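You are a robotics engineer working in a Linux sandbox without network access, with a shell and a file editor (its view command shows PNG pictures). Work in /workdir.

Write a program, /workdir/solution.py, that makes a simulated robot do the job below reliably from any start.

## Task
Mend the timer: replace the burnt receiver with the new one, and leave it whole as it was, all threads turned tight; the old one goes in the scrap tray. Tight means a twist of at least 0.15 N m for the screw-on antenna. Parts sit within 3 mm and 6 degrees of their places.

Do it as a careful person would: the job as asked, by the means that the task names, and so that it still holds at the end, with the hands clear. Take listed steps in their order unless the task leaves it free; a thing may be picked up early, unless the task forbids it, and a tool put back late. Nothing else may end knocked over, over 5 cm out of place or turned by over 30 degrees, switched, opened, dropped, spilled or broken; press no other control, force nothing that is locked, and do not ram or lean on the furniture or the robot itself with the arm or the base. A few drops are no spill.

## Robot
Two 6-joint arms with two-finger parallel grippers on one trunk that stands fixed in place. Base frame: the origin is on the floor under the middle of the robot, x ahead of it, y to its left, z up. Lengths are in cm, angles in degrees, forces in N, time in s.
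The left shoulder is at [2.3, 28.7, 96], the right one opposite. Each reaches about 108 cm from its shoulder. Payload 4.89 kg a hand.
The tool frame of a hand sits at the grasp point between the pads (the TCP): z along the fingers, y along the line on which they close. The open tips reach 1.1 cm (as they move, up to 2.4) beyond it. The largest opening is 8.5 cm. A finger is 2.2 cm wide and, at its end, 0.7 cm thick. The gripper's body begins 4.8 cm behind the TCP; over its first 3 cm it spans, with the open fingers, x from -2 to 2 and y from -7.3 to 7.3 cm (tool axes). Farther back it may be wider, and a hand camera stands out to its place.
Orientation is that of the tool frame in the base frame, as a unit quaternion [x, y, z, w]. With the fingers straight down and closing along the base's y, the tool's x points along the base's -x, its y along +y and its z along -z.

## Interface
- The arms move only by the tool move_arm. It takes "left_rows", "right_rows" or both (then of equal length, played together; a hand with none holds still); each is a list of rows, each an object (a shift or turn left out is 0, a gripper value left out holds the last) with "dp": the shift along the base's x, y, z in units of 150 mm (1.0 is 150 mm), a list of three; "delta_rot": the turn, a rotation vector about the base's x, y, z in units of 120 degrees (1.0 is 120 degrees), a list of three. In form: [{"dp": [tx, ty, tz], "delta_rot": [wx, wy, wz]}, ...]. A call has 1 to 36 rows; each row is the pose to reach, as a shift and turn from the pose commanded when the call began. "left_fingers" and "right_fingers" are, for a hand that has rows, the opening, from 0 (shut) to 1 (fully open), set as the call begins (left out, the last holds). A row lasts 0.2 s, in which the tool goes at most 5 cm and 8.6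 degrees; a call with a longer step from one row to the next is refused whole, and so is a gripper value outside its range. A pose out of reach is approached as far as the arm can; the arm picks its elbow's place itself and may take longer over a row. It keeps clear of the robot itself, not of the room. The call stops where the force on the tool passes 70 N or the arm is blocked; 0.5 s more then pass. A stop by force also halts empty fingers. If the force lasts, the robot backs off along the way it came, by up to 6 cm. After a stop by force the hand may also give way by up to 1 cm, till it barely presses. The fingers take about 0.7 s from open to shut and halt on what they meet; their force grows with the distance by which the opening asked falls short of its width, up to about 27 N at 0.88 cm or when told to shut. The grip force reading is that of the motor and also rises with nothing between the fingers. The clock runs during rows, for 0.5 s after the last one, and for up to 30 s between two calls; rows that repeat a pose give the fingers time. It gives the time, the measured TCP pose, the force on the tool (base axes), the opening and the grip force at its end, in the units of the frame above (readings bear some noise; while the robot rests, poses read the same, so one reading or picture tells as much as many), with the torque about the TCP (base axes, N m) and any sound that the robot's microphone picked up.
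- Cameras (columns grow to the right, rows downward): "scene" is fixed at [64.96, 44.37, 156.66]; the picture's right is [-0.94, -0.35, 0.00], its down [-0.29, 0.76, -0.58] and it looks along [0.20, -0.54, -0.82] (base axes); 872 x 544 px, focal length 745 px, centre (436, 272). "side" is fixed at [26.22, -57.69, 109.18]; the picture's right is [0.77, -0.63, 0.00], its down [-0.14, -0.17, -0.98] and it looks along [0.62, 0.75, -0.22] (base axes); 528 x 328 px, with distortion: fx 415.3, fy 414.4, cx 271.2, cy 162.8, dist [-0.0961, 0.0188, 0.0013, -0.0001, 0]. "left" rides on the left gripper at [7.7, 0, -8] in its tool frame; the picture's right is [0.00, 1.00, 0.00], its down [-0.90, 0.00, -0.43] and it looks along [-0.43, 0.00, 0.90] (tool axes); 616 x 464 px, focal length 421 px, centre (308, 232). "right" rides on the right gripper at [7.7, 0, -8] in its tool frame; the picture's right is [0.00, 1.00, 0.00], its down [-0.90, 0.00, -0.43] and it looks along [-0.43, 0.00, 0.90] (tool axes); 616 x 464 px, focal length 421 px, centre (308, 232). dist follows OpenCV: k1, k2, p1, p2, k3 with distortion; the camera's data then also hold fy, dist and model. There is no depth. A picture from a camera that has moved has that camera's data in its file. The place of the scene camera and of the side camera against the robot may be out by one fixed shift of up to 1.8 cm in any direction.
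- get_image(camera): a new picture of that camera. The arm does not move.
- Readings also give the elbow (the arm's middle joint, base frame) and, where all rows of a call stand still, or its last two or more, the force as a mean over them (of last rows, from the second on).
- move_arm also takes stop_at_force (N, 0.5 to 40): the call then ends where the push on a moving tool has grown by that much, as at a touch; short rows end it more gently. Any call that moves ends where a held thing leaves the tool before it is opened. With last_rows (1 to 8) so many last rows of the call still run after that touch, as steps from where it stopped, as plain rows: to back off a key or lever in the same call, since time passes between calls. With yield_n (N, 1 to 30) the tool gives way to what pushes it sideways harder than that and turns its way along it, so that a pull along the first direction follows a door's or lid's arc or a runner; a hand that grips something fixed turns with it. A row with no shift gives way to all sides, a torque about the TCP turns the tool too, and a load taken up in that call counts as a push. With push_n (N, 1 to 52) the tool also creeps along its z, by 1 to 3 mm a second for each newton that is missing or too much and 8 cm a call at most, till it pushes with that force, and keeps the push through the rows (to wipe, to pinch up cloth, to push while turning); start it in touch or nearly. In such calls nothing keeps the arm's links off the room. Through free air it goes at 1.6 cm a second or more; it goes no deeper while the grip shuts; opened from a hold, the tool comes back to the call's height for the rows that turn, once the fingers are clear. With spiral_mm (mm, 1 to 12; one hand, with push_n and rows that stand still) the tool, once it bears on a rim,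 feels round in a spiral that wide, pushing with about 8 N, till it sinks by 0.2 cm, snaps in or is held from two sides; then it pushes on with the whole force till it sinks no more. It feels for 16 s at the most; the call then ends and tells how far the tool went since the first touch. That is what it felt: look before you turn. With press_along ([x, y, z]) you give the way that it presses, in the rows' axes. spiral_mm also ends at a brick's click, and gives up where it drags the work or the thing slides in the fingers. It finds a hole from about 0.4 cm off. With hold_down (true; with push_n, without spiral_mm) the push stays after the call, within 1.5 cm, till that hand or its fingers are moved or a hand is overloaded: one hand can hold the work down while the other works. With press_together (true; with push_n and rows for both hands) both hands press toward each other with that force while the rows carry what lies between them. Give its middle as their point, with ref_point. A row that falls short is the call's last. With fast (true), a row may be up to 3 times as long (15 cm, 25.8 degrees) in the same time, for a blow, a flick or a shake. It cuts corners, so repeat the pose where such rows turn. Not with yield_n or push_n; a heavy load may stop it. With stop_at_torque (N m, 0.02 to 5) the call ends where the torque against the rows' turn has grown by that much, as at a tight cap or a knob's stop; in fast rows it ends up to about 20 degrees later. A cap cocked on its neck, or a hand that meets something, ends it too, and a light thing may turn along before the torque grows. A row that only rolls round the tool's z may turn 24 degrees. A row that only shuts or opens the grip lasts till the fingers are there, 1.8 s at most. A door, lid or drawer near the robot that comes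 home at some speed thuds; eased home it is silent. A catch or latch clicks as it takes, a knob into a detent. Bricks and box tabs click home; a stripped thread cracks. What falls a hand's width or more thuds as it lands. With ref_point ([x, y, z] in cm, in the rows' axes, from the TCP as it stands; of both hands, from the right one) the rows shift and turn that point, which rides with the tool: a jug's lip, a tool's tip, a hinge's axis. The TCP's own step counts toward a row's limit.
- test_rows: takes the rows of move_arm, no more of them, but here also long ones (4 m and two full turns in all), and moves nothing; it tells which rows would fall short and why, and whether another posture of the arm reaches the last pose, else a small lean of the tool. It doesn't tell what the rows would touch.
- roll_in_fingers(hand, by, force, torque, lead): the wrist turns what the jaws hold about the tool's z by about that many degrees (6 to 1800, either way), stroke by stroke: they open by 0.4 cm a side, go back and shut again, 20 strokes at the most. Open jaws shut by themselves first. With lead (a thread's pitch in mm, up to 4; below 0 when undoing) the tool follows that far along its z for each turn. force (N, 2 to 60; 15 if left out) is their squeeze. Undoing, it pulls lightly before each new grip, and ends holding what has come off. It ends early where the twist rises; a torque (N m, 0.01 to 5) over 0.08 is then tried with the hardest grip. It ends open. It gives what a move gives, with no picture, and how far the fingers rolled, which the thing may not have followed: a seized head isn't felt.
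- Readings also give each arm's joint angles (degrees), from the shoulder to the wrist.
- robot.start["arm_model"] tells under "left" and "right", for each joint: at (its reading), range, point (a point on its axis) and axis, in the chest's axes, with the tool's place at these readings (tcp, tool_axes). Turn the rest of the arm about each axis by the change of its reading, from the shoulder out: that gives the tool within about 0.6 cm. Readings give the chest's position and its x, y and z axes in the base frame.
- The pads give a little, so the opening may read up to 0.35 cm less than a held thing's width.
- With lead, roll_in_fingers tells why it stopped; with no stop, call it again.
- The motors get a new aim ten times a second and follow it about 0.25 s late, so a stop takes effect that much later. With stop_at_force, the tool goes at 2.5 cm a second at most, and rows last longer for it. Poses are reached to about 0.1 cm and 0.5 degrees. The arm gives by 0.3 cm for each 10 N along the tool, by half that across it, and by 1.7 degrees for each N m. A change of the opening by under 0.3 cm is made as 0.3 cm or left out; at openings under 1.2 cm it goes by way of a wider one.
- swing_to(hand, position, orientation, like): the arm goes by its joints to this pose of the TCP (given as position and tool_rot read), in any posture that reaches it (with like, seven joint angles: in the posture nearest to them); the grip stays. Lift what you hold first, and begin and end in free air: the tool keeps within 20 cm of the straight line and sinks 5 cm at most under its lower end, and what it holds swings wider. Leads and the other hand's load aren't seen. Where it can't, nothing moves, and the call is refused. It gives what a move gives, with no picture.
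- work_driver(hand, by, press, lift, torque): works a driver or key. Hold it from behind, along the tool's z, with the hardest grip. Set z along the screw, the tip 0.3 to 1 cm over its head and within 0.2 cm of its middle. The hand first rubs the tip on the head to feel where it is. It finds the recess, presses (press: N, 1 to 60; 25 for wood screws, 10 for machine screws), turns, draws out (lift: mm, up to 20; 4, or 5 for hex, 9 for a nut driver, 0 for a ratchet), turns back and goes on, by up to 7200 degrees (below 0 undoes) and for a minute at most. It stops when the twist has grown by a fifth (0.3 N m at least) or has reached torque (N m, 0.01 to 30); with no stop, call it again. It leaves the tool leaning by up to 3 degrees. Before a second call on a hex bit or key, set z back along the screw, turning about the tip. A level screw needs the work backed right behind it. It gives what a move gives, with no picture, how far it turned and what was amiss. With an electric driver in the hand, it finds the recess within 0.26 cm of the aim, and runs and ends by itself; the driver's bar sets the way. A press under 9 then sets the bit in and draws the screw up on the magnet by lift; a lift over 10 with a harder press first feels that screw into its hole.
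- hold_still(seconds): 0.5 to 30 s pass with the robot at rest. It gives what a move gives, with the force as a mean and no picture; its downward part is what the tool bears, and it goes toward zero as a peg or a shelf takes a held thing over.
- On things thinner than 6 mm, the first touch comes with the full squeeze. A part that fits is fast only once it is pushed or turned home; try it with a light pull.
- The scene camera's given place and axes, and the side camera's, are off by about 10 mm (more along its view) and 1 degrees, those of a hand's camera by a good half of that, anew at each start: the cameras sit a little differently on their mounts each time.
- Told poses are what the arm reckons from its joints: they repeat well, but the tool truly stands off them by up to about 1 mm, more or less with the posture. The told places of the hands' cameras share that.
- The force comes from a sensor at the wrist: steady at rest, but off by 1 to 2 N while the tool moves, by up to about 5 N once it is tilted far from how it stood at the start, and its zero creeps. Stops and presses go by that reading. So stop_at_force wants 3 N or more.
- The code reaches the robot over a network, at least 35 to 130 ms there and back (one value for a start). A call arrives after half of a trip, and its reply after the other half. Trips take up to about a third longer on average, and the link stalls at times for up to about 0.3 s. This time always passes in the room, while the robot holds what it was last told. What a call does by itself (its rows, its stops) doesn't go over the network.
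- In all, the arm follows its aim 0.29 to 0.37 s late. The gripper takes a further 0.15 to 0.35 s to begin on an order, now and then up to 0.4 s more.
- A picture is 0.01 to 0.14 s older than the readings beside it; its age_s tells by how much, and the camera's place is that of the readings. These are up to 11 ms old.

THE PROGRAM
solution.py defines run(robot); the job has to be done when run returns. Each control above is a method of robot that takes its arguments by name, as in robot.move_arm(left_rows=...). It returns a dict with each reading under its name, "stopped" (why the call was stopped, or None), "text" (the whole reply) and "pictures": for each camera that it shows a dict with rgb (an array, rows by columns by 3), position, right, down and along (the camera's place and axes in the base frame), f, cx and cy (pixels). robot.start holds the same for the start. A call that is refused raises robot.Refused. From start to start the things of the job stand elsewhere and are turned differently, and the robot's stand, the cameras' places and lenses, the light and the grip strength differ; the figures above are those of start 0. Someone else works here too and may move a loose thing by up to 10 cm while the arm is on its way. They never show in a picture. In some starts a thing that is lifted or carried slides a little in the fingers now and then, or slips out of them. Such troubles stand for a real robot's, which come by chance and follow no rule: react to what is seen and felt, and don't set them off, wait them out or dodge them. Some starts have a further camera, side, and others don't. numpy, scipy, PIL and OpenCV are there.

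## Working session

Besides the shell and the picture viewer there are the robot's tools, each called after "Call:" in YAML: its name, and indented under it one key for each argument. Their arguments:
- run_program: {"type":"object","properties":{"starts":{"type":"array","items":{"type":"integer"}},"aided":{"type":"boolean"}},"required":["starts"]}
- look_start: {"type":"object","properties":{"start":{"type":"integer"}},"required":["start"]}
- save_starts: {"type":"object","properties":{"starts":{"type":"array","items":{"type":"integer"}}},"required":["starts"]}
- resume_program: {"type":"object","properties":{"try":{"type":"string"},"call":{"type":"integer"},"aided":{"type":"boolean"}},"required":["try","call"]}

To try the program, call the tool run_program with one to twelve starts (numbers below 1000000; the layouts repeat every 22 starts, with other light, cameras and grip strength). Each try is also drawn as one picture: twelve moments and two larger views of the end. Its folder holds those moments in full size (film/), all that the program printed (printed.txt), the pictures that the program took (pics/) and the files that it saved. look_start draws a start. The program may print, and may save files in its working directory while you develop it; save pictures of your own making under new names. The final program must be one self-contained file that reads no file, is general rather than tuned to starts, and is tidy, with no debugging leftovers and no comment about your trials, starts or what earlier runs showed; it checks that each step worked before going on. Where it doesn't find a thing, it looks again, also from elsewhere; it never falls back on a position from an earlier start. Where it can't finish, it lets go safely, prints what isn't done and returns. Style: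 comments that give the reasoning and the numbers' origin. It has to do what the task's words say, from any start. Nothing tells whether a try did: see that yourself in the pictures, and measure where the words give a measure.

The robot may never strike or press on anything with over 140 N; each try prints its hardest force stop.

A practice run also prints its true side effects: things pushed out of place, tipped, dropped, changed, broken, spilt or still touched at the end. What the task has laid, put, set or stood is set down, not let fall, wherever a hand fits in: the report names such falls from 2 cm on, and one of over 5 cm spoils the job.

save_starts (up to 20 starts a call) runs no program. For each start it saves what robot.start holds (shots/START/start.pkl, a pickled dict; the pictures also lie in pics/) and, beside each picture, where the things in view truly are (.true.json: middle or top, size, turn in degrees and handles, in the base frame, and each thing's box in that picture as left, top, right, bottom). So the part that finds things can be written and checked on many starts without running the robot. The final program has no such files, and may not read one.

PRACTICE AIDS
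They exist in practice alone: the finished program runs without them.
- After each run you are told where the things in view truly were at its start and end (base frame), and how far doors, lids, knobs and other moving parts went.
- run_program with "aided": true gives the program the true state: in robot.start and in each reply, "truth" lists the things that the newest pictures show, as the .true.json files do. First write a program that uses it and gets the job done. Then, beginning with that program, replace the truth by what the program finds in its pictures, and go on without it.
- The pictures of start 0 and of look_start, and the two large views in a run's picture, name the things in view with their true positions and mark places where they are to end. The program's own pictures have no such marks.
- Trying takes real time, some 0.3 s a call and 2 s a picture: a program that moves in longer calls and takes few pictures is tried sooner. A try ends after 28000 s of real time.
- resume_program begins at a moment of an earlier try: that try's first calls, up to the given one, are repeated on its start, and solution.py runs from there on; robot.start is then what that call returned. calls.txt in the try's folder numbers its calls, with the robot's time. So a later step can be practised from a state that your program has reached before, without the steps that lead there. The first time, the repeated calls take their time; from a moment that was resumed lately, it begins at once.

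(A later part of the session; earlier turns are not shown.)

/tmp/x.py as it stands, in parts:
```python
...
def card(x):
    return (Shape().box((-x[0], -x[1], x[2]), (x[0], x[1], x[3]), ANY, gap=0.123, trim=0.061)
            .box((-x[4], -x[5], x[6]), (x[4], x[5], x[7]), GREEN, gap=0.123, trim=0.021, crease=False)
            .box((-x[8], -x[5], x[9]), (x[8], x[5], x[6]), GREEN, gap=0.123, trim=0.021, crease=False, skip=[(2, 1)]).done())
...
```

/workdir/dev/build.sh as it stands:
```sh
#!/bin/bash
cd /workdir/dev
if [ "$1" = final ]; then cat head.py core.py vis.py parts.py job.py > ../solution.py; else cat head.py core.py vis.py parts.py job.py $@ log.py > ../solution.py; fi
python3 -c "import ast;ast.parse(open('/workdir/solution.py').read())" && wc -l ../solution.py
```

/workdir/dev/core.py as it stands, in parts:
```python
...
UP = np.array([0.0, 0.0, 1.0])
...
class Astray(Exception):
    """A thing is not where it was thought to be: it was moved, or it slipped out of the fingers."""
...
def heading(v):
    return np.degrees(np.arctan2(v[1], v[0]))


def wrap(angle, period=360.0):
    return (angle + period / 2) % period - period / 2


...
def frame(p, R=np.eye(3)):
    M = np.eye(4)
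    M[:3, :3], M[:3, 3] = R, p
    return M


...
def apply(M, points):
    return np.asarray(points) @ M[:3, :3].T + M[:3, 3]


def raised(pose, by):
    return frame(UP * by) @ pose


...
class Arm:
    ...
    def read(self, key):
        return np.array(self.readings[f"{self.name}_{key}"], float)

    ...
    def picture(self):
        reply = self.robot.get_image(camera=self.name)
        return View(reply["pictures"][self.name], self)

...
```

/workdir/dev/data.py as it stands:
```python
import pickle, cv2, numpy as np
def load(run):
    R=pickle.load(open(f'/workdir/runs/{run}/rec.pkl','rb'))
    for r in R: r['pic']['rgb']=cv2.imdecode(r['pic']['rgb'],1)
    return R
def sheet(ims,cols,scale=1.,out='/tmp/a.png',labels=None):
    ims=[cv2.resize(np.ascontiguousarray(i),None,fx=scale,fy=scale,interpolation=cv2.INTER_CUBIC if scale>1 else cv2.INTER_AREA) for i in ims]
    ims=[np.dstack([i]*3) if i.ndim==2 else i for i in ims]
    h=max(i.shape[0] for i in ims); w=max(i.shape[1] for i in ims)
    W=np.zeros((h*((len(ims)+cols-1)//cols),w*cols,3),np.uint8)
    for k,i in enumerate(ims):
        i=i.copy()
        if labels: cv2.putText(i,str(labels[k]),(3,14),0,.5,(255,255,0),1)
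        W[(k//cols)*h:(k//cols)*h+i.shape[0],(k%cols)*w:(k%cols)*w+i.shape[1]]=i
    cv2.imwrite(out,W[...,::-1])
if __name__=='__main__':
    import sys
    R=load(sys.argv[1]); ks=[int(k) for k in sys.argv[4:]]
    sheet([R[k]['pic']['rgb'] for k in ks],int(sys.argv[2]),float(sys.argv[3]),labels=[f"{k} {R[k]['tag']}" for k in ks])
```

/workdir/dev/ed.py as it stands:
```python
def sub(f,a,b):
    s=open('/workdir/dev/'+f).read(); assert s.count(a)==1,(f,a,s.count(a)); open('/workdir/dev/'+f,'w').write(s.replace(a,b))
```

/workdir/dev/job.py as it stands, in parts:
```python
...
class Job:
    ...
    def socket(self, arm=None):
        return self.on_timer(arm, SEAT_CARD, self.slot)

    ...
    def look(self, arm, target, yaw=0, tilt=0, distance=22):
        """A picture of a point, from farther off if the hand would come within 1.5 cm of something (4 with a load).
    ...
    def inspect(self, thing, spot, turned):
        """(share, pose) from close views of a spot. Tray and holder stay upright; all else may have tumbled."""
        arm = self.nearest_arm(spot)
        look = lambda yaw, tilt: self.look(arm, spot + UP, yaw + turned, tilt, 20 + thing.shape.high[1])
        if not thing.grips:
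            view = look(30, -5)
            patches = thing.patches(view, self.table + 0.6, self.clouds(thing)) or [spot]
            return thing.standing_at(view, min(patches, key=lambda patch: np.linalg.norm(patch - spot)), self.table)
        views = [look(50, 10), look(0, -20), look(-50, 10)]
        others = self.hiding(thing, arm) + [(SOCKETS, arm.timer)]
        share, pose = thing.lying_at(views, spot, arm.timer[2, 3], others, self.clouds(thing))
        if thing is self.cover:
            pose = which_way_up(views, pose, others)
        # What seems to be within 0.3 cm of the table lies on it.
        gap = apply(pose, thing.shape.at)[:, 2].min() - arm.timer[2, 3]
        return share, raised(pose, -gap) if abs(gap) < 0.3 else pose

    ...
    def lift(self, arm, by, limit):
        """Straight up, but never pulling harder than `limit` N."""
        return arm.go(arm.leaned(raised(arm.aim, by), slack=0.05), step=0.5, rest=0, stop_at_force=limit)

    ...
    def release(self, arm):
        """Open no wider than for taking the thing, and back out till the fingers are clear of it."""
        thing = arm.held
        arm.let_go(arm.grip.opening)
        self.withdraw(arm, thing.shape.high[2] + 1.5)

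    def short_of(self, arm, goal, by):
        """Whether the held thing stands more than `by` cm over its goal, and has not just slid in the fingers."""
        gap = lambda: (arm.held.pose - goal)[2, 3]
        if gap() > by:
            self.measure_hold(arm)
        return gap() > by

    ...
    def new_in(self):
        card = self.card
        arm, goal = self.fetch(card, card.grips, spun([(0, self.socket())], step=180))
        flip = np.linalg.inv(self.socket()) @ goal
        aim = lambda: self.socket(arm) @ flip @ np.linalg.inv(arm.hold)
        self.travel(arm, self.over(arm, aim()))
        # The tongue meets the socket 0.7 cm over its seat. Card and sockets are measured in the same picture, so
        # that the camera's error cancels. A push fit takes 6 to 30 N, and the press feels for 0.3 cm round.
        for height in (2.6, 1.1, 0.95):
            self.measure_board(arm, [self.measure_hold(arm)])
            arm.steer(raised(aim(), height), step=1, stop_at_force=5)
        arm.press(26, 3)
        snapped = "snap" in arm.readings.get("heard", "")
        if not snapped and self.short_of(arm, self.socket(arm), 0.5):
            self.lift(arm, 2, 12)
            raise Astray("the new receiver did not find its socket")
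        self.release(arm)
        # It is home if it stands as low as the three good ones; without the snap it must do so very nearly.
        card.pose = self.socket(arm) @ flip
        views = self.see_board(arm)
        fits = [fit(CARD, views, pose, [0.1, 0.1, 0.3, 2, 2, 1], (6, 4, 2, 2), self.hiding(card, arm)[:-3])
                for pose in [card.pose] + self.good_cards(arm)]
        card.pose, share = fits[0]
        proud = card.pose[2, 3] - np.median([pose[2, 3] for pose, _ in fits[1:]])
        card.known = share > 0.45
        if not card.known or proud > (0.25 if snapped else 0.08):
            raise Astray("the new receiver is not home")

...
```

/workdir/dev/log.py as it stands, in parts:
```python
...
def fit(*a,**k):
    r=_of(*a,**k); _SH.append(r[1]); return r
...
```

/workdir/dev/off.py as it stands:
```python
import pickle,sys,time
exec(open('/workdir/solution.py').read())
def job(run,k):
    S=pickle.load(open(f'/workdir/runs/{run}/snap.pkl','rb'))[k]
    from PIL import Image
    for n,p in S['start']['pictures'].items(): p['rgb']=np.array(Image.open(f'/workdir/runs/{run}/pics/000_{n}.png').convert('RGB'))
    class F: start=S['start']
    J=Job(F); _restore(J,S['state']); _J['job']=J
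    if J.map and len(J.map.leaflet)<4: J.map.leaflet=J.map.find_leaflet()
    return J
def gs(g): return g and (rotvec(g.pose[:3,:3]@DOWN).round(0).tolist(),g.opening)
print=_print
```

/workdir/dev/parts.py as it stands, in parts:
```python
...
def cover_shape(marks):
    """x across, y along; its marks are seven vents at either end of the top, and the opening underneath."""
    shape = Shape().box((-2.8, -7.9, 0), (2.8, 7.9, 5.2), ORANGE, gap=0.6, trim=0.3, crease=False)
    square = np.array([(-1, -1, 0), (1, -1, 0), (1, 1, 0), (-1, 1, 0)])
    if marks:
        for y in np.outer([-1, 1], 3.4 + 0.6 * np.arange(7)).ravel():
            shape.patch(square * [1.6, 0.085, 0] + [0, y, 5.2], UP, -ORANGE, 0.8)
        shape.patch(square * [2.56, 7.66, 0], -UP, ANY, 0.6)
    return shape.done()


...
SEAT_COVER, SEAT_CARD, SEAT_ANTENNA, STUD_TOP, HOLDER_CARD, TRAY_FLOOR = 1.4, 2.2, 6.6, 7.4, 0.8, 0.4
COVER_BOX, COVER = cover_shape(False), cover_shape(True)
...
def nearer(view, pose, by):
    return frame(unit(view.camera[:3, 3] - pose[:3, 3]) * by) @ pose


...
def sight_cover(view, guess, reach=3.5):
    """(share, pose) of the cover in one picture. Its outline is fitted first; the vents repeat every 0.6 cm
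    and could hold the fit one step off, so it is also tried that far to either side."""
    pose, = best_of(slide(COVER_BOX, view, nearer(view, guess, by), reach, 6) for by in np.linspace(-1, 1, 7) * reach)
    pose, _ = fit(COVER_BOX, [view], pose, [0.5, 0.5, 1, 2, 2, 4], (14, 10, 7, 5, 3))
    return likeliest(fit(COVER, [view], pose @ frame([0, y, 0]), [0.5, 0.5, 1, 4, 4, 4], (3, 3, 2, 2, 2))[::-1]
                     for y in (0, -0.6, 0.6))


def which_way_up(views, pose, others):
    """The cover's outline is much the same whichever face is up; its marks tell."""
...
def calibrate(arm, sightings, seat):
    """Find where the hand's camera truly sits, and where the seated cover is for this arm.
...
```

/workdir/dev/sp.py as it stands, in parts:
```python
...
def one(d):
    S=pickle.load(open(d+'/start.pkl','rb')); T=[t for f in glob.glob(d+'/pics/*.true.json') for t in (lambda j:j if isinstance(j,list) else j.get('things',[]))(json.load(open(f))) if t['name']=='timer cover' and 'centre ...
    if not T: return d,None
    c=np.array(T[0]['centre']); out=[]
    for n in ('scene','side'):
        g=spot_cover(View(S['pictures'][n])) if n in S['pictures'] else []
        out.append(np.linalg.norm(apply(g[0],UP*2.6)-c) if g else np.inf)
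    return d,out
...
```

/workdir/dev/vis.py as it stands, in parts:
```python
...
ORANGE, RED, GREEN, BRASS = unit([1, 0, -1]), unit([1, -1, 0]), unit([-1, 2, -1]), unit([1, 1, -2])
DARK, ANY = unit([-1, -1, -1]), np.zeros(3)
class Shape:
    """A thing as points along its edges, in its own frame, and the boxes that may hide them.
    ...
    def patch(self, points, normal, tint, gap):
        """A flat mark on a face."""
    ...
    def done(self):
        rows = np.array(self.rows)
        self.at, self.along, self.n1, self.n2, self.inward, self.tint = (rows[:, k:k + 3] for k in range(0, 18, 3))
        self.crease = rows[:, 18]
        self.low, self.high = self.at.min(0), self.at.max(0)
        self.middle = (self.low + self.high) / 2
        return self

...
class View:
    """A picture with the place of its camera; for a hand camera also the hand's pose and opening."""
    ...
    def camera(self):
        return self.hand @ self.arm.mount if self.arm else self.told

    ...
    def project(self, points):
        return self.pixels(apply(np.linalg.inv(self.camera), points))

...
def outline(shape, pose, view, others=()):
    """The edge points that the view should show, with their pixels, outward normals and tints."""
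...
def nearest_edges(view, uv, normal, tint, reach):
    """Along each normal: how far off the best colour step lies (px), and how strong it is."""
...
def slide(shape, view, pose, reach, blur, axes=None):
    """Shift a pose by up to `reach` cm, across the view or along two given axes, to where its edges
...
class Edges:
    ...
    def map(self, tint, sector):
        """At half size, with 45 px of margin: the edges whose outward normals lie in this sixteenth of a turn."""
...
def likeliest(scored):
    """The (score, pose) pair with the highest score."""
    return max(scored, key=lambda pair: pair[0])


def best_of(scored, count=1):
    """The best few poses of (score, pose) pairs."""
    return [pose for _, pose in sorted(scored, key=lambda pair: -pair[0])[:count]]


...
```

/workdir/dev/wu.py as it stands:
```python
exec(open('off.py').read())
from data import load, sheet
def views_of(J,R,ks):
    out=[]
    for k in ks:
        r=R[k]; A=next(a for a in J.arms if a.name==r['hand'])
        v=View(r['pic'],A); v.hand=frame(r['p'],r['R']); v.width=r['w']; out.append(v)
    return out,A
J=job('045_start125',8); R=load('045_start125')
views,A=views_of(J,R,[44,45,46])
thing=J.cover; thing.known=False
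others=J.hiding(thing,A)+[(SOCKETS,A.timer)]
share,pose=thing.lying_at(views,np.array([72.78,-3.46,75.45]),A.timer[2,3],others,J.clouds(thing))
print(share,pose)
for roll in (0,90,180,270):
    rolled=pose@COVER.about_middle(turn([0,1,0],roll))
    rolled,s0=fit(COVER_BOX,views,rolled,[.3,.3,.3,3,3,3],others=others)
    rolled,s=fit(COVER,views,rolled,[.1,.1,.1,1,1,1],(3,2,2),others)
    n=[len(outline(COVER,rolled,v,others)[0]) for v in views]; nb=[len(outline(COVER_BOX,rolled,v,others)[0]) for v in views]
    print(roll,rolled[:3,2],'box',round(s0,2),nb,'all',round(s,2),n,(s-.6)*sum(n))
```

View /tmp/a.png

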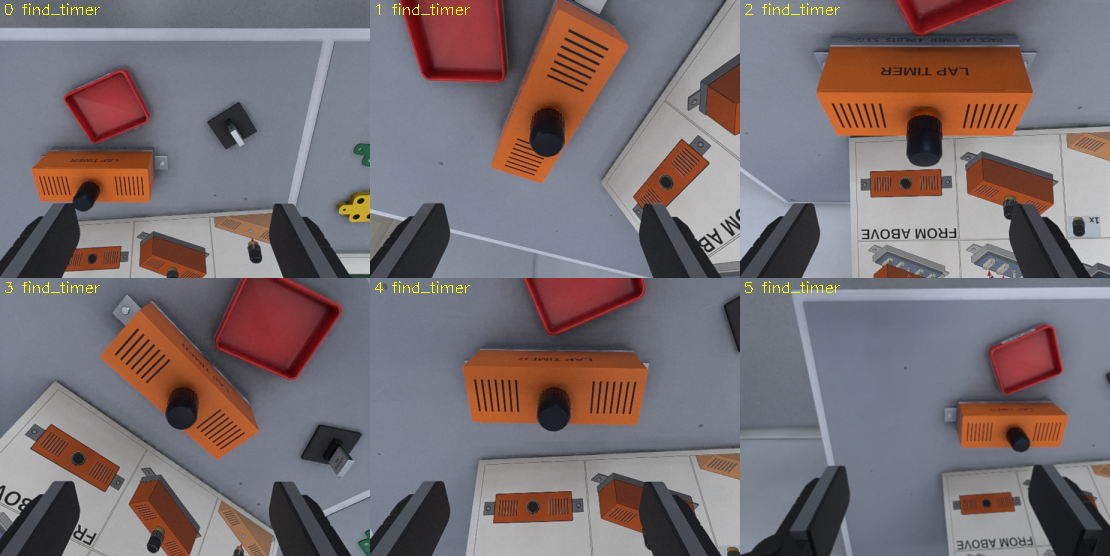

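```bash
cd /workdir/dev && grep "survey" ../runs/041_start117/log.txt ../runs/041_start28813/log.txt | cut -c1-150; cat > sv.py <<'EOF'
exec(open('off.py').read())
from data import load, sheet
import glob,os,sys
from multiprocessing import Pool
def one(run):
    try:
        S=pickle.load(open(f'/workdir/runs/{run}/snap.pkl','rb'))
        if S[0]['step']!='find_timer' or len(S)<2: return []
        J=job(run,1); R=load(run)
    except Exception as e: return []
    seat=raised(J.timer,SEAT_COVER); out=[]; 
    for k,r in enumerate(R):
        if r['tag']!='find_timer': break
        A=next(a for a in J.arms if a.name==r['hand']); A.mount=A.told_mount
        v=View(r['pic'],A); v.hand=frame(r['p'],r['R']); v.width=r['w']
        d=np.linalg.norm(v.camera[:3,3]-apply(seat,UP*5.2))
        share,pose=sight_cover(v,seat,5.0)
        p2,box=fit(COVER_BOX,[v],pose,[.01,.01,.01,.1,.1,.1],(2,))
        out.append((run,k,r['hand'],round(d),round(share,2),round(box,2),round(np.linalg.norm((pose-seat)[:3,3]),1)))
    return out
runs=sorted(os.path.basename(d) for d in glob.glob('/workdir/runs/0[2-4]*_start*') if os.path.exists(d+'/rec.pkl'))
seen=set(); rr=[]
for r in runs[::-1]:
    s=r.split('_')[1]
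    if s not in seen: seen.add(s); rr.append(r)
with Pool(4) as P: res=[x for o in P.map(one,rr) for x in o]
pickle.dump(res,open('/tmp/sv.pkl','wb'))
print(len(rr),len(res))
for name,sel in (('wide',lambda x:x[3]>=30),('close',lambda x:x[3]<30)):
    a=[x for x in res if sel(x)]
    print(name,len(a),'share pct',np.percentile([x[4] for x in a],[0,1,5,25,50]),'box',np.percentile([x[5] for x in a],[0,1,5,25,50]))
    for x in sorted(a,key=lambda x:x[4])[:12]: print('  ',x)
EOF
nproc; time python3 sv.py
```

```text
../runs/041_start117/log.txt:   survey left 0 timer None mount [ 0. -0.  0.] share 0.56 0.1s
../runs/041_start117/log.txt:   survey right 0 timer None mount [0. 0. 0.] share 0.22 0.1s
../runs/041_start117/log.txt:   survey left 5 timer [82.5   4.99 74.06] -0.18 mount [ 0.03 -0.22 -1.57] share 0.99 1.6s
../runs/041_start117/log.txt:   survey right 5 timer [82.52  5.1  74.1 ] 0.11 mount [0.23 0.52 0.34] share 0.98 1.4s
../runs/041_start28813/log.txt:   survey left 0 timer None mount [0. 0. 0.] share 0.95 0.2s
../runs/041_start28813/log.txt:   survey left 0 timer None mount [0. 0. 0.] share 0.95 0.2s
../runs/041_start28813/log.txt:   survey left 6 timer [87.55 14.98 74.05] -0.13 mount [ 0.2  -0.47  0.38] share 1.00 2.1s
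2
106 984
wide 208 share pct [0.67 0.68 0.82 0.91 0.95] box [0.79 0.9  0.93 0.94 0.95]
   ('045_start128', 5, 'right', 41, np.float64(0.67), np.float64(0.79), np.float64(1.6))
   ('041_start28813', 1, 'left', 39, np.float64(0.68), np.float64(0.94), np.float64(0.9))
   ('041_start28813', 7, 'left', 39, np.float64(0.68), np.float64(0.95), np.float64(0.8))
   ('041_start28813', 0, 'left', 39, np.float64(0.7), np.float64(0.95), np.float64(0.7))
   ('041_start28813', 2, 'left', 39, np.float64(0.7), np.float64(0.94), np.float64(0.7))
   ('041_start117', 1, 'right', 38, np.float64(0.8), np.float64(1.0), np.float64(0.3))
   ('041_start117', 7, 'right', 40, np.float64(0.8), np.float64(0.94), np.float64(0.3))
   ('029_start82', 0, 'left', 38, np.float64(0.8), np.float64(0.95), np.float64(0.7))
   ('028_start73', 5, 'right', 40, np.float64(0.81), np.float64(0.95), np.float64(1.2))
   ('041_start402993', 5, 'right', 40, np.float64(0.82), np.float64(0.95), np.float64(0.7))
   ('024_start26', 5, 'right', 42, np.float64(0.82), np.float64(0.94), np.float64(0.2))
   ('041_start124', 0, 'right', 40, np.float64(0.83), np.float64(0.97), np.float64(1.1))
close 776 share pct [0.57 0.67 0.93 0.96 0.98] box [0.72 0.8  0.91 0.94 0.94]
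   ('025_start63', 6, 'right', 23, np.float64(0.57), np.float64(0.79), np.float64(0.6))
   ('025_start64', 1, 'left', 22, np.float64(0.59), np.float64(0.77), np.float64(0.8))
   ('025_start57', 1, 'left', 23, np.float64(0.59), np.float64(0.79), np.float64(1.0))
   ('030_start94', 6, 'right', 23, np.float64(0.6), np.float64(0.78), np.float64(0.5))
   ('029_start78', 6, 'right', 22, np.float64(0.63), np.float64(0.79), np.float64(0.9))
   ('028_start77', 6, 'right', 22, np.float64(0.63), np.float64(0.72), np.float64(0.6))
   ('027_start65', 1, 'left', 21, np.float64(0.64), np.float64(0.79), np.float64(1.2))
   ('025_start60', 1, 'left', 21, np.float64(0.65), np.float64(0.78), np.float64(1.6))
   ('024_start30', 1, 'left', 21, np.float64(0.68), np.float64(0.8), np.float64(1.2))
   ('041_start28813', 6, 'left', 23, np.float64(0.74), np.float64(0.95), np.float64(0.7))
   ('041_start28813', 5, 'left', 25, np.float64(0.77), np.float64(0.98), np.float64(0.7))
   ('041_start28813', 4, 'left', 21, np.float64(0.81), np.float64(0.94), np.float64(0.7))
real	1m52.974s
user	3m32.107s
sys	0m8.283s
```

```bash
cd /workdir/dev && cat > sv2.py <<'EOF'
exec(open('off.py').read())
from data import load, sheet
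ims=[];labs=[]
for run,k in (('045_start128',5),('041_start28813',0),('041_start117',0),('041_start117',1),('025_start63',6),('025_start64',1)):
    J=job(run,1); r=load(run)[k]; seat=raised(J.timer,SEAT_COVER)
    A=next(a for a in J.arms if a.name==r['hand']); A.mount=A.told_mount
    v=View(r['pic'],A); v.hand=frame(r['p'],r['R']); v.width=r['w']
    share,pose=sight_cover(v,seat,5.0)
    im=np.clip(v.rgb,0,255).astype(np.uint8); c=v.project(apply(seat,UP*3)).astype(int)
    big=cv2.resize(im,None,fx=2,fy=2,interpolation=cv2.INTER_CUBIC)
    for u in outline(COVER,pose,v)[1]: cv2.circle(big,tuple(((u+.5)*2).astype(int).tolist()),1,(0,255,255),-1)
    x0,y0=np.clip(c*2-[260,200],0,[1232-520,928-400]); ims.append(big[y0:y0+400,x0:x0+520]); labs.append(f'{run} {k} {share:.2f}')
sheet(ims,3,1,labels=labs)
EOF
python3 sv2.py
```

```text
(no output)
```

View /tmp/a.png

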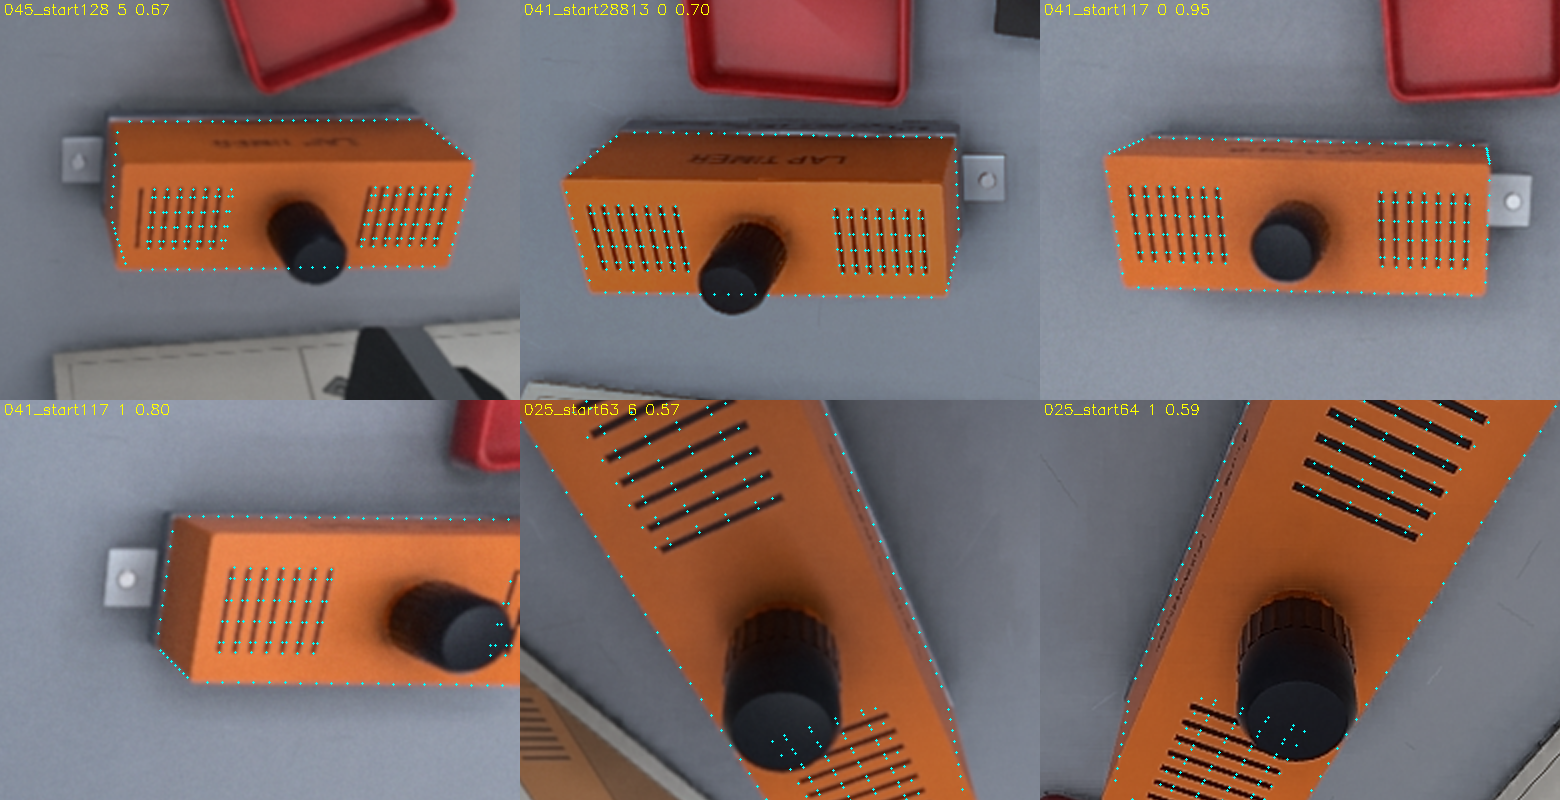

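```bash
cd /workdir/dev && cat > sv3.py <<'EOF'
exec(open('off.py').read())
from data import load, sheet
ims=[];labs=[]
for run,k in (('041_start28813',0),('041_start28813',6),('041_start117',0)):
    J=job(run,1); r=load(run)[k]; seat=raised(J.timer,SEAT_COVER)
    A=next(a for a in J.arms if a.name==r['hand']); A.mount=A.told_mount
    print({a:b for a,b in r['pic'].items() if a!='rgb'},A.gains)
    v=View(r['pic'],A); v.hand=frame(r['p'],r['R']); v.width=r['w']
    share,pose=sight_cover(v,seat,5.0)
    keep,uv,normal,tint=outline(COVER,pose,v)
    off,st=nearest_edges(v,uv,normal,tint,2)
    vent=COVER.crease[keep]<0
    for nm,sel in (('vent +',vent&(normal[:,0]>.7)),('vent -',vent&(normal[:,0]<-.7)),('vent end',vent&(abs(normal[:,0])<.7)),('box',~vent)):
        print(run,k,nm,sel.sum(),np.percentile(off[sel],[10,25,50,75,90]).round(2),np.percentile(st[sel],[10,50]).round(0))
    im=np.clip(v.rgb,0,255).astype(np.uint8); c=v.project(apply(pose,[0,5.2,5.2])).astype(int)
    big=cv2.resize(im,None,fx=5,fy=5,interpolation=cv2.INTER_CUBIC)
    for u,o in zip(uv,off): cv2.circle(big,tuple(((u+.5)*5).astype(int).tolist()),2,(0,255,255) if abs(o)<1.2 else (255,255,255),-1)
    x0,y0=np.clip(c*5-[260,250],0,[3080-520,2320-500]); ims.append(big[y0:y0+500,x0:x0+520]); labs.append(f'{run} {k} {share:.2f}')
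sheet(ims,3,1,labels=labs)
EOF
python3 sv3.py
```

```text
{'position': array([ 69.45,  27.3 , 112.85]), 'right': array([-0.02,  1.  ,  0.  ]), 'down': array([0.9 , 0.01, 0.43]), 'along': array([ 0.43,  0.01, -0.9 ]), 'f': 421.3, 'cx': 308.0, 'cy': 232.0, 'age_s': 0.021} [0.72 1.08 1.29]
041_start28813 0 vent + 56 [-1.19  0.14  0.64  2.06  2.15] [ 4. 10.]
041_start28813 0 vent - 56 [-0.17  0.07  0.41  1.67  1.97] [ 9. 10.]
041_start28813 0 vent end 28 [-1.02 -0.93 -0.6  -0.04  0.39] [3. 5.]
041_start28813 0 box 82 [-0.5  -0.21  0.04  0.33  0.9 ] [14. 20.]
{'position': array([ 78.51,  14.66, 102.29]), 'right': array([-0.02,  1.  , -0.  ]), 'down': array([0.88, 0.02, 0.48]), 'along': array([ 0.48,  0.01, -0.88]), 'f': 421.3, 'cx': 308.0, 'cy': 232.0, 'age_s': 0.012} [0.72 1.08 1.29]
041_start28813 6 vent + 56 [-0.01  0.17  0.92  1.76  1.85] [14. 16.]
041_start28813 6 vent - 56 [-0.08  0.05  0.69  1.42  1.72] [14. 16.]
041_start28813 6 vent end 28 [-0.99 -0.87 -0.43 -0.12  0.15] [ 9. 10.]
041_start28813 6 box 82 [-0.3  -0.13 -0.    0.19  0.94] [12. 18.]
{'position': array([ 74.51,  11.91, 114.79]), 'right': array([-0.02,  1.  ,  0.  ]), 'down': array([0.9 , 0.02, 0.43]), 'along': array([ 0.43,  0.01, -0.9 ]), 'f': 421.3, 'cx': 308.0, 'cy': 232.0, 'age_s': 0.042} [0.96 1.01 1.03]
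041_start117 0 vent + 56 [0.04 0.07 0.13 0.23 0.4 ] [12. 14.]
041_start117 0 vent - 56 [0.92 1.   1.11 1.18 1.32] [12. 14.]
041_start117 0 vent end 28 [-0.37 -0.23 -0.12  0.08  0.3 ] [7. 8.]
041_start117 0 box 82 [-0.35 -0.14 -0.02  0.23  0.36] [15. 26.]
```

View /tmp/a.png

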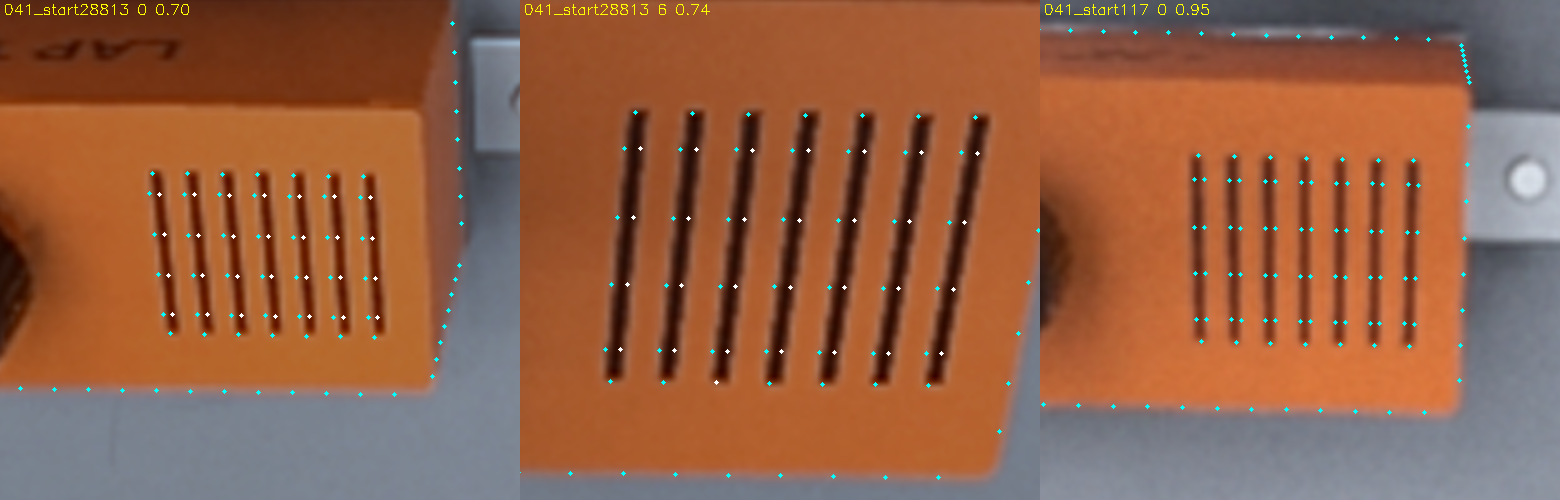

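```bash
cd /workdir/dev && cat > sv4.py <<'EOF'
exec(open('off.py').read())
from data import load, sheet
import glob,os,sys
from multiprocessing import Pool
def shape_with(tint,half):
    shape = Shape().box((-2.8, -7.9, 0), (2.8, 7.9, 5.2), ORANGE, gap=0.6, trim=0.3, crease=False)
    square = np.array([(-1, -1, 0), (1, -1, 0), (1, 1, 0), (-1, 1, 0)])
    for y in np.outer([-1, 1], 3.4 + 0.6 * np.arange(7)).ravel():
        shape.patch(square * [1.6, half, 0] + [0, y, 5.2], UP, tint, 0.8)
    shape.patch(square * [2.56, 7.66, 0], -UP, ANY, 0.6)
    return shape.done()
def sight2(view, guess, reach=3.5):
    pose, = best_of(slide(COVER_BOX, view, nearer(view, guess, by), reach, 6) for by in np.linspace(-1, 1, 7) * reach)
    pose, _ = fit(COVER_BOX, [view], pose, [0.5, 0.5, 1, 2, 2, 4], (14, 10, 7, 5, 3))
    away = np.linalg.norm(view.camera[:3, 3] - pose[:3, 3])
    starts = [nearer(view, pose, by * away) @ frame([0, y, 0])
              for by, y in ((0, 0), (0, -0.6), (0, 0.6), (0.04, -0.3), (0.04, 0.3), (-0.04, -0.3), (-0.04, 0.3))]
    return likeliest(fit(COVER, [view], start, [0.5, 0.5, 1, 4, 4, 4], (3, 3, 2, 2, 2))[::-1] for start in starts)
VAR={'old':(shape_with(-ORANGE,.085),sight_cover),'dark':(shape_with(DARK,.085),sight_cover),'dark2':(shape_with(DARK,.085),sight2)}
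def one(run):
    global COVER
    try:
        S=pickle.load(open(f'/workdir/runs/{run}/snap.pkl','rb'))
        if S[0]['step']!='find_timer' or len(S)<2: return []
        J=job(run,1); R=load(run)
    except Exception as e: return []
    seat0=raised(J.timer,SEAT_COVER); out=[]
    for A in J.arms:
        rs=[r for r in R if r['tag']=='find_timer' and r['hand']==A.name][-6:]
        if not rs: continue
        tr=[t for r in rs for t in r['truth'] if t['name']=='timer cover' and 'centre' in t]
        vs=[]
        for r in rs:
            v=View(r['pic'],A); v.hand=frame(r['p'],r['R']); v.width=r['w']; vs.append(v)
        for name,(shape,f) in VAR.items():
            COVER=shape; A.mount=A.told_mount
            fits=[f(v,seat0,5.0) for v in vs]
            first=[s for s,_ in fits]; seat=seat0; mis=np.nan
            for it in range(2):
                s=[(v,p) for v,(sh,p) in zip(vs,fits) if sh>.7]
                if not s: break
                seat,mis=calibrate(A,s,seat)
                if it==0: fits=[f(v,seat,2.0) for v in vs]
            err=apply(seat,UP*2.6)-tr[0]['centre'] if tr else np.full(3,np.nan)
            out.append(dict(run=run,arm=A.name,var=name,first=first,second=[s for s,_ in fits],mis=mis,err=err,n=len(vs),
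               wide=[np.linalg.norm(v.camera[:3,3]-apply(seat0,UP*5.2))>30 for v in vs],mount=(np.linalg.inv(A.told_mount)@A.mount)[:3,3]))
    return out
runs=sorted(os.path.basename(d) for d in glob.glob('/workdir/runs/0[2-4]*_start*') if os.path.exists(d+'/rec.pkl'))
seen=set(); rr=[]
for r in runs[::-1]:
    s=r.split('_')[1]
    if s not in seen: seen.add(s); rr.append(r)
with Pool(2) as P: res=[x for o in P.map(one,rr) for x in o]
pickle.dump(res,open('/tmp/sv4.pkl','wb'))
EOF
cat > sv5.py <<'EOF'
import pickle,numpy as np
np.set_printoptions(precision=3,suppress=True,linewidth=200)
res=pickle.load(open('/tmp/sv4.pkl','rb'))
for var in dict.fromkeys(r['var'] for r in res):
    a=[r for r in res if r['var']==var]; print('==',var,len(a))
    for key in ('first','second'):
        for w in (True,False):
            print(' ',key,'wide' if w else 'close',np.percentile([s for r in a for s,ww in zip(r[key],r['wide']) if ww==w],[0,1,5,25,50]))
    b=[r for r in a if r['n']>=4]
    print('  misfit',np.nanpercentile([r['mis'] for r in b],[50,90,99,100]))
    for arm in ('left','right'):
        e=np.array([r['err'] for r in b if r['arm']==arm]); print('  err',arm,np.nanmean(e,0),np.nanstd(e,0),np.nanmax(abs(e),0))
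EOF
(time python3 sv4.py) > /tmp/sv4.out 2>&1; cat /tmp/sv4.out; python3 sv5.py
```

```text
real	5m5.562s
user	9m29.413s
sys	0m11.969s
== old 195
  first wide [0.671 0.708 0.831 0.91  0.955]
  first close [0.575 0.67  0.932 0.961 0.977]
  second wide [0.671 0.713 0.838 0.918 0.959]
  second close [0.603 0.898 0.937 0.963 0.977]
  misfit [0.035 0.047 0.061 0.062]
  err left [ 0.004 -0.015  0.05 ] [0.033 0.039 0.058] [0.097 0.128 0.219]
  err right [ 0.007 -0.02   0.044] [0.038 0.043 0.053] [0.144 0.126 0.218]
== dark 195
  first wide [0.748 0.958 0.968 0.977 0.982]
  first close [0.579 0.657 0.937 0.96  0.973]
  second wide [0.95  0.964 0.968 0.977 0.982]
  second close [0.64  0.93  0.939 0.962 0.973]
  misfit [0.027 0.041 0.053 0.056]
  err left [-0.004 -0.02   0.063] [0.033 0.039 0.058] [0.094 0.138 0.225]
  err right [-0.    -0.018  0.06 ] [0.038 0.044 0.054] [0.155 0.127 0.25 ]
== dark2 195
  first wide [0.954 0.96  0.968 0.977 0.982]
  first close [0.59  0.927 0.938 0.96  0.973]
  second wide [0.958 0.96  0.969 0.977 0.982]
  second close [0.64  0.931 0.939 0.961 0.973]
  misfit [0.027 0.041 0.053 0.056]
  err left [-0.004 -0.02   0.063] [0.033 0.039 0.058] [0.094 0.138 0.225]
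  err right [-0.    -0.018  0.06 ] [0.038 0.044 0.054] [0.155 0.127 0.25 ]
```

```bash
cd /workdir/dev && for f in head core vis parts job; do cp $f.py ${f}_v8.py; done; cat > e_v9.py <<'EOF'
from ed import sub
sub('parts.py','''    """x across, y along; its marks are seven vents at either end of the top, and the opening underneath."""''',
'''    """x across, y along; its marks are seven vents at either end of the top, and the opening underneath.
    The vents are found by brightness, since the cameras smear colour over more than their width."""''')
sub('parts.py',"[0, y, 5.2], UP, -ORANGE, 0.8)","[0, y, 5.2], UP, DARK, 0.8)")
sub('parts.py','''    """(share, pose) of the cover in one picture. Its outline is fitted first; the vents repeat every 0.6 cm
    and could hold the fit one step off, so it is also tried that far to either side."""''',
'''    """(share, pose) of the cover in one picture. Its outline is fitted first. The vents repeat every 0.6 cm and
    could hold the fit one step off, at both ends or, with its size wrong by 4 %, at one; so all these are tried."""''')
sub('parts.py','''    return likeliest(fit(COVER, [view], pose @ frame([0, y, 0]), [0.5, 0.5, 1, 4, 4, 4], (3, 3, 2, 2, 2))[::-1]
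                     for y in (0, -0.6, 0.6))
''','''    distance = np.linalg.norm((view.camera - pose)[:3, 3])
    steps = [(0, 0), (0, -0.6), (0, 0.6), *product((-0.04, 0.04), (-0.3, 0.3))]
    starts = [nearer(view, pose, by * distance) @ frame([0, y, 0]) for by, y in steps]
    return likeliest(fit(COVER, [view], start, [0.5, 0.5, 1, 4, 4, 4], (3, 3, 2, 2, 2))[::-1] for start in starts)
''')
sub('job.py','''        if thing is self.cover:
            pose = which_way_up(views, pose, others)
''','''        if thing is self.cover:
            if abs(pose[2, 2]) < 0.7:                    # toppled, it shows its marks well only from before them
                views.append(look(wrap(heading(pose[:3, 2]) - self.facing, 180) - turned, 25))
            pose = which_way_up(views, pose, others)
''')
sub('job.py','''        snapped = "snap" in arm.readings.get("heard", "")
        if not snapped and self.short_of(arm, self.socket(arm), 0.5):
            self.lift(arm, 2, 12)
            raise Astray("the new receiver did not find its socket")
        self.release(arm)
        # It is home if it stands as low as the three good ones; without the snap it must do so very nearly.
''','''        if "snap" not in arm.readings.get("heard", ""):  # beside its socket it would sink just as far
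            self.lift(arm, 2, card.pull)
            raise Astray("the new receiver did not snap into its socket")
        self.release(arm)
        # Once let go, it has to stand as low as the three good ones.
''')
sub('job.py',"proud > (0.25 if snapped else 0.08):","proud > 0.25:")
EOF
python3 e_v9.py && ./build.sh && python3 wu.py; grep -h "push_n': 26" ../runs/04*/log.txt | sed 's/.*w[0-9.]* //' | cut -c1-200 | sort | uniq -c | sort -rn | head; grep -n -A3 "push_n': 26" ../runs/042_start111/log.txt | cut -c1-250
```

```text
1951 ../solution.py
0.991304347826087 [[ 0.01 -0.05 -1.   75.66]
 [ 0.   -1.    0.05 -2.87]
 [-1.   -0.   -0.01 76.75]
 [ 0.    0.    0.    1.  ]]
0 [-1.    0.05 -0.01] box 0.99 [82, 66, 82] all 0.95 [222, 66, 222] 179.50562629001
90 [ 0.08 -0.   -1.  ] box 0.77 [82, 66, 82] all 0.43 [152, 136, 152] -72.60864317417143
180 [ 1.   -0.05  0.01] box 0.99 [82, 66, 82] all 0.81 [151, 66, 152] 76.56513789892198
270 [-0.08  0.    1.  ] box 0.77 [82, 66, 82] all 0.29 [222, 206, 222] -199.84221825380874
     24 th snap
      6 t snap
      1 th 
      1  
293:    l #216 t469.6 n3 {'push_n': 26, 'spiral_mm': 3, 'press_along': ''} p[76.41 -2.5  81.15] e[ 0.12  0.03 -0.19] F[-0.5 -1.4  8.2] Mz0.12 w0.81  
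294-    l #217 t470.8 n8 {'top_at_force': 3} p[76.45 -2.45 81.15] e[0.04 0.05 0.8 ] F[-0.6 -2.3  1.3] Mz0.1 w0.81 stopped in row 3 (left hand): the force on the tool changed by as much as was asked; the commanded pose now li 
295-   pic 61
296-   measure_hold hold [0.32 0.01 2.48] new receiver at [77.6  -2.43 78.92] yaw 0.3 tilt 0.4 ERR [-0.5   0.07  0.12] dyaw 0.3 truetilt 3 share 0.59 0.1s
--
336:    l #242 t514.0 n3 {'push_n': 26, 'spiral_mm': 3, 'press_along': ''} p[76.17 -2.6  80.61] e[-0.16  0.01 -0.96] F[-1.9 -1.4  9.2] Mz0.2 w0.81 stopped in row 3 (left hand): it sank and bears again, or is held from two sides; the commanded pose is
337-    l #243 t515.2 n1 {'left_fingers': 0.17} p[76.21 -2.62 80.48] e[ 0.04 -0.02 -0.13] F[ 0.1 -1.3  1.2] Mz0.2 w1.49  
338-    l #244 t516.9 n5  p[73.12 -2.57 84.86] e[ 0.04 -0.01 -0.06] F[ 0.2 -1.1  0.1] Mz0.12 w1.51  
339-    l #245 t517.8 n1  p[73.13 -2.57 85.3 ] e[ 0.05 -0.01 -0.12] F[ 0.7 -1.6  0.3] Mz0.18 w1.51  
```

```bash
cd /workdir/dev && python3 - <<'EOF'
from ed import sub
sub('job.py','''            if abs(pose[2, 2]) < 0.7:                    # toppled, it shows its marks well only from before them
                views.append(look(wrap(heading(pose[:3, 2]) - self.facing, 180) - turned, 25))
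''','')
import glob,re
tot=0
for f in sorted(glob.glob('/workdir/runs/0[1-4]*/log.txt')):
    L=open(f).read().split('\n')
    for i,l in enumerate(L):
        if 'push_n' in l and re.search(r"push_n': (2\d)",l):
            tot+=1
            if 'snap' not in l:
                nxt=next((m for m in L[i+1:i+25] if 'RESULT' in m or '!!' in m),'')
                print(f.split('/')[-2],l.strip()[-90:],'=>',nxt.strip()[:130])
print(tot)
EOF
```

```text
024_start24 ft hand): it sank and bears again, or is held from two sides; the commanded pose is now th => !! new_in Astray the new receiver is not home share 0.91
042_start111 press_along': ''} p[76.41 -2.5  81.15] e[ 0.12  0.03 -0.19] F[-0.5 -1.4  8.2] Mz0.12 w0.81 => !! new_in Astray the new receiver did not find its socket share 1.00
045_start126 ft hand): it sank and bears again, or is held from two sides; the commanded pose is now th => new_in RESULT new receiver at [77.54  7.24 78.12] yaw 179.9 tilt 0.6 ERR [-0.16  0.24  0.22] dyaw -0.1 truetilt 9 share 1.00 45.2s
125
```

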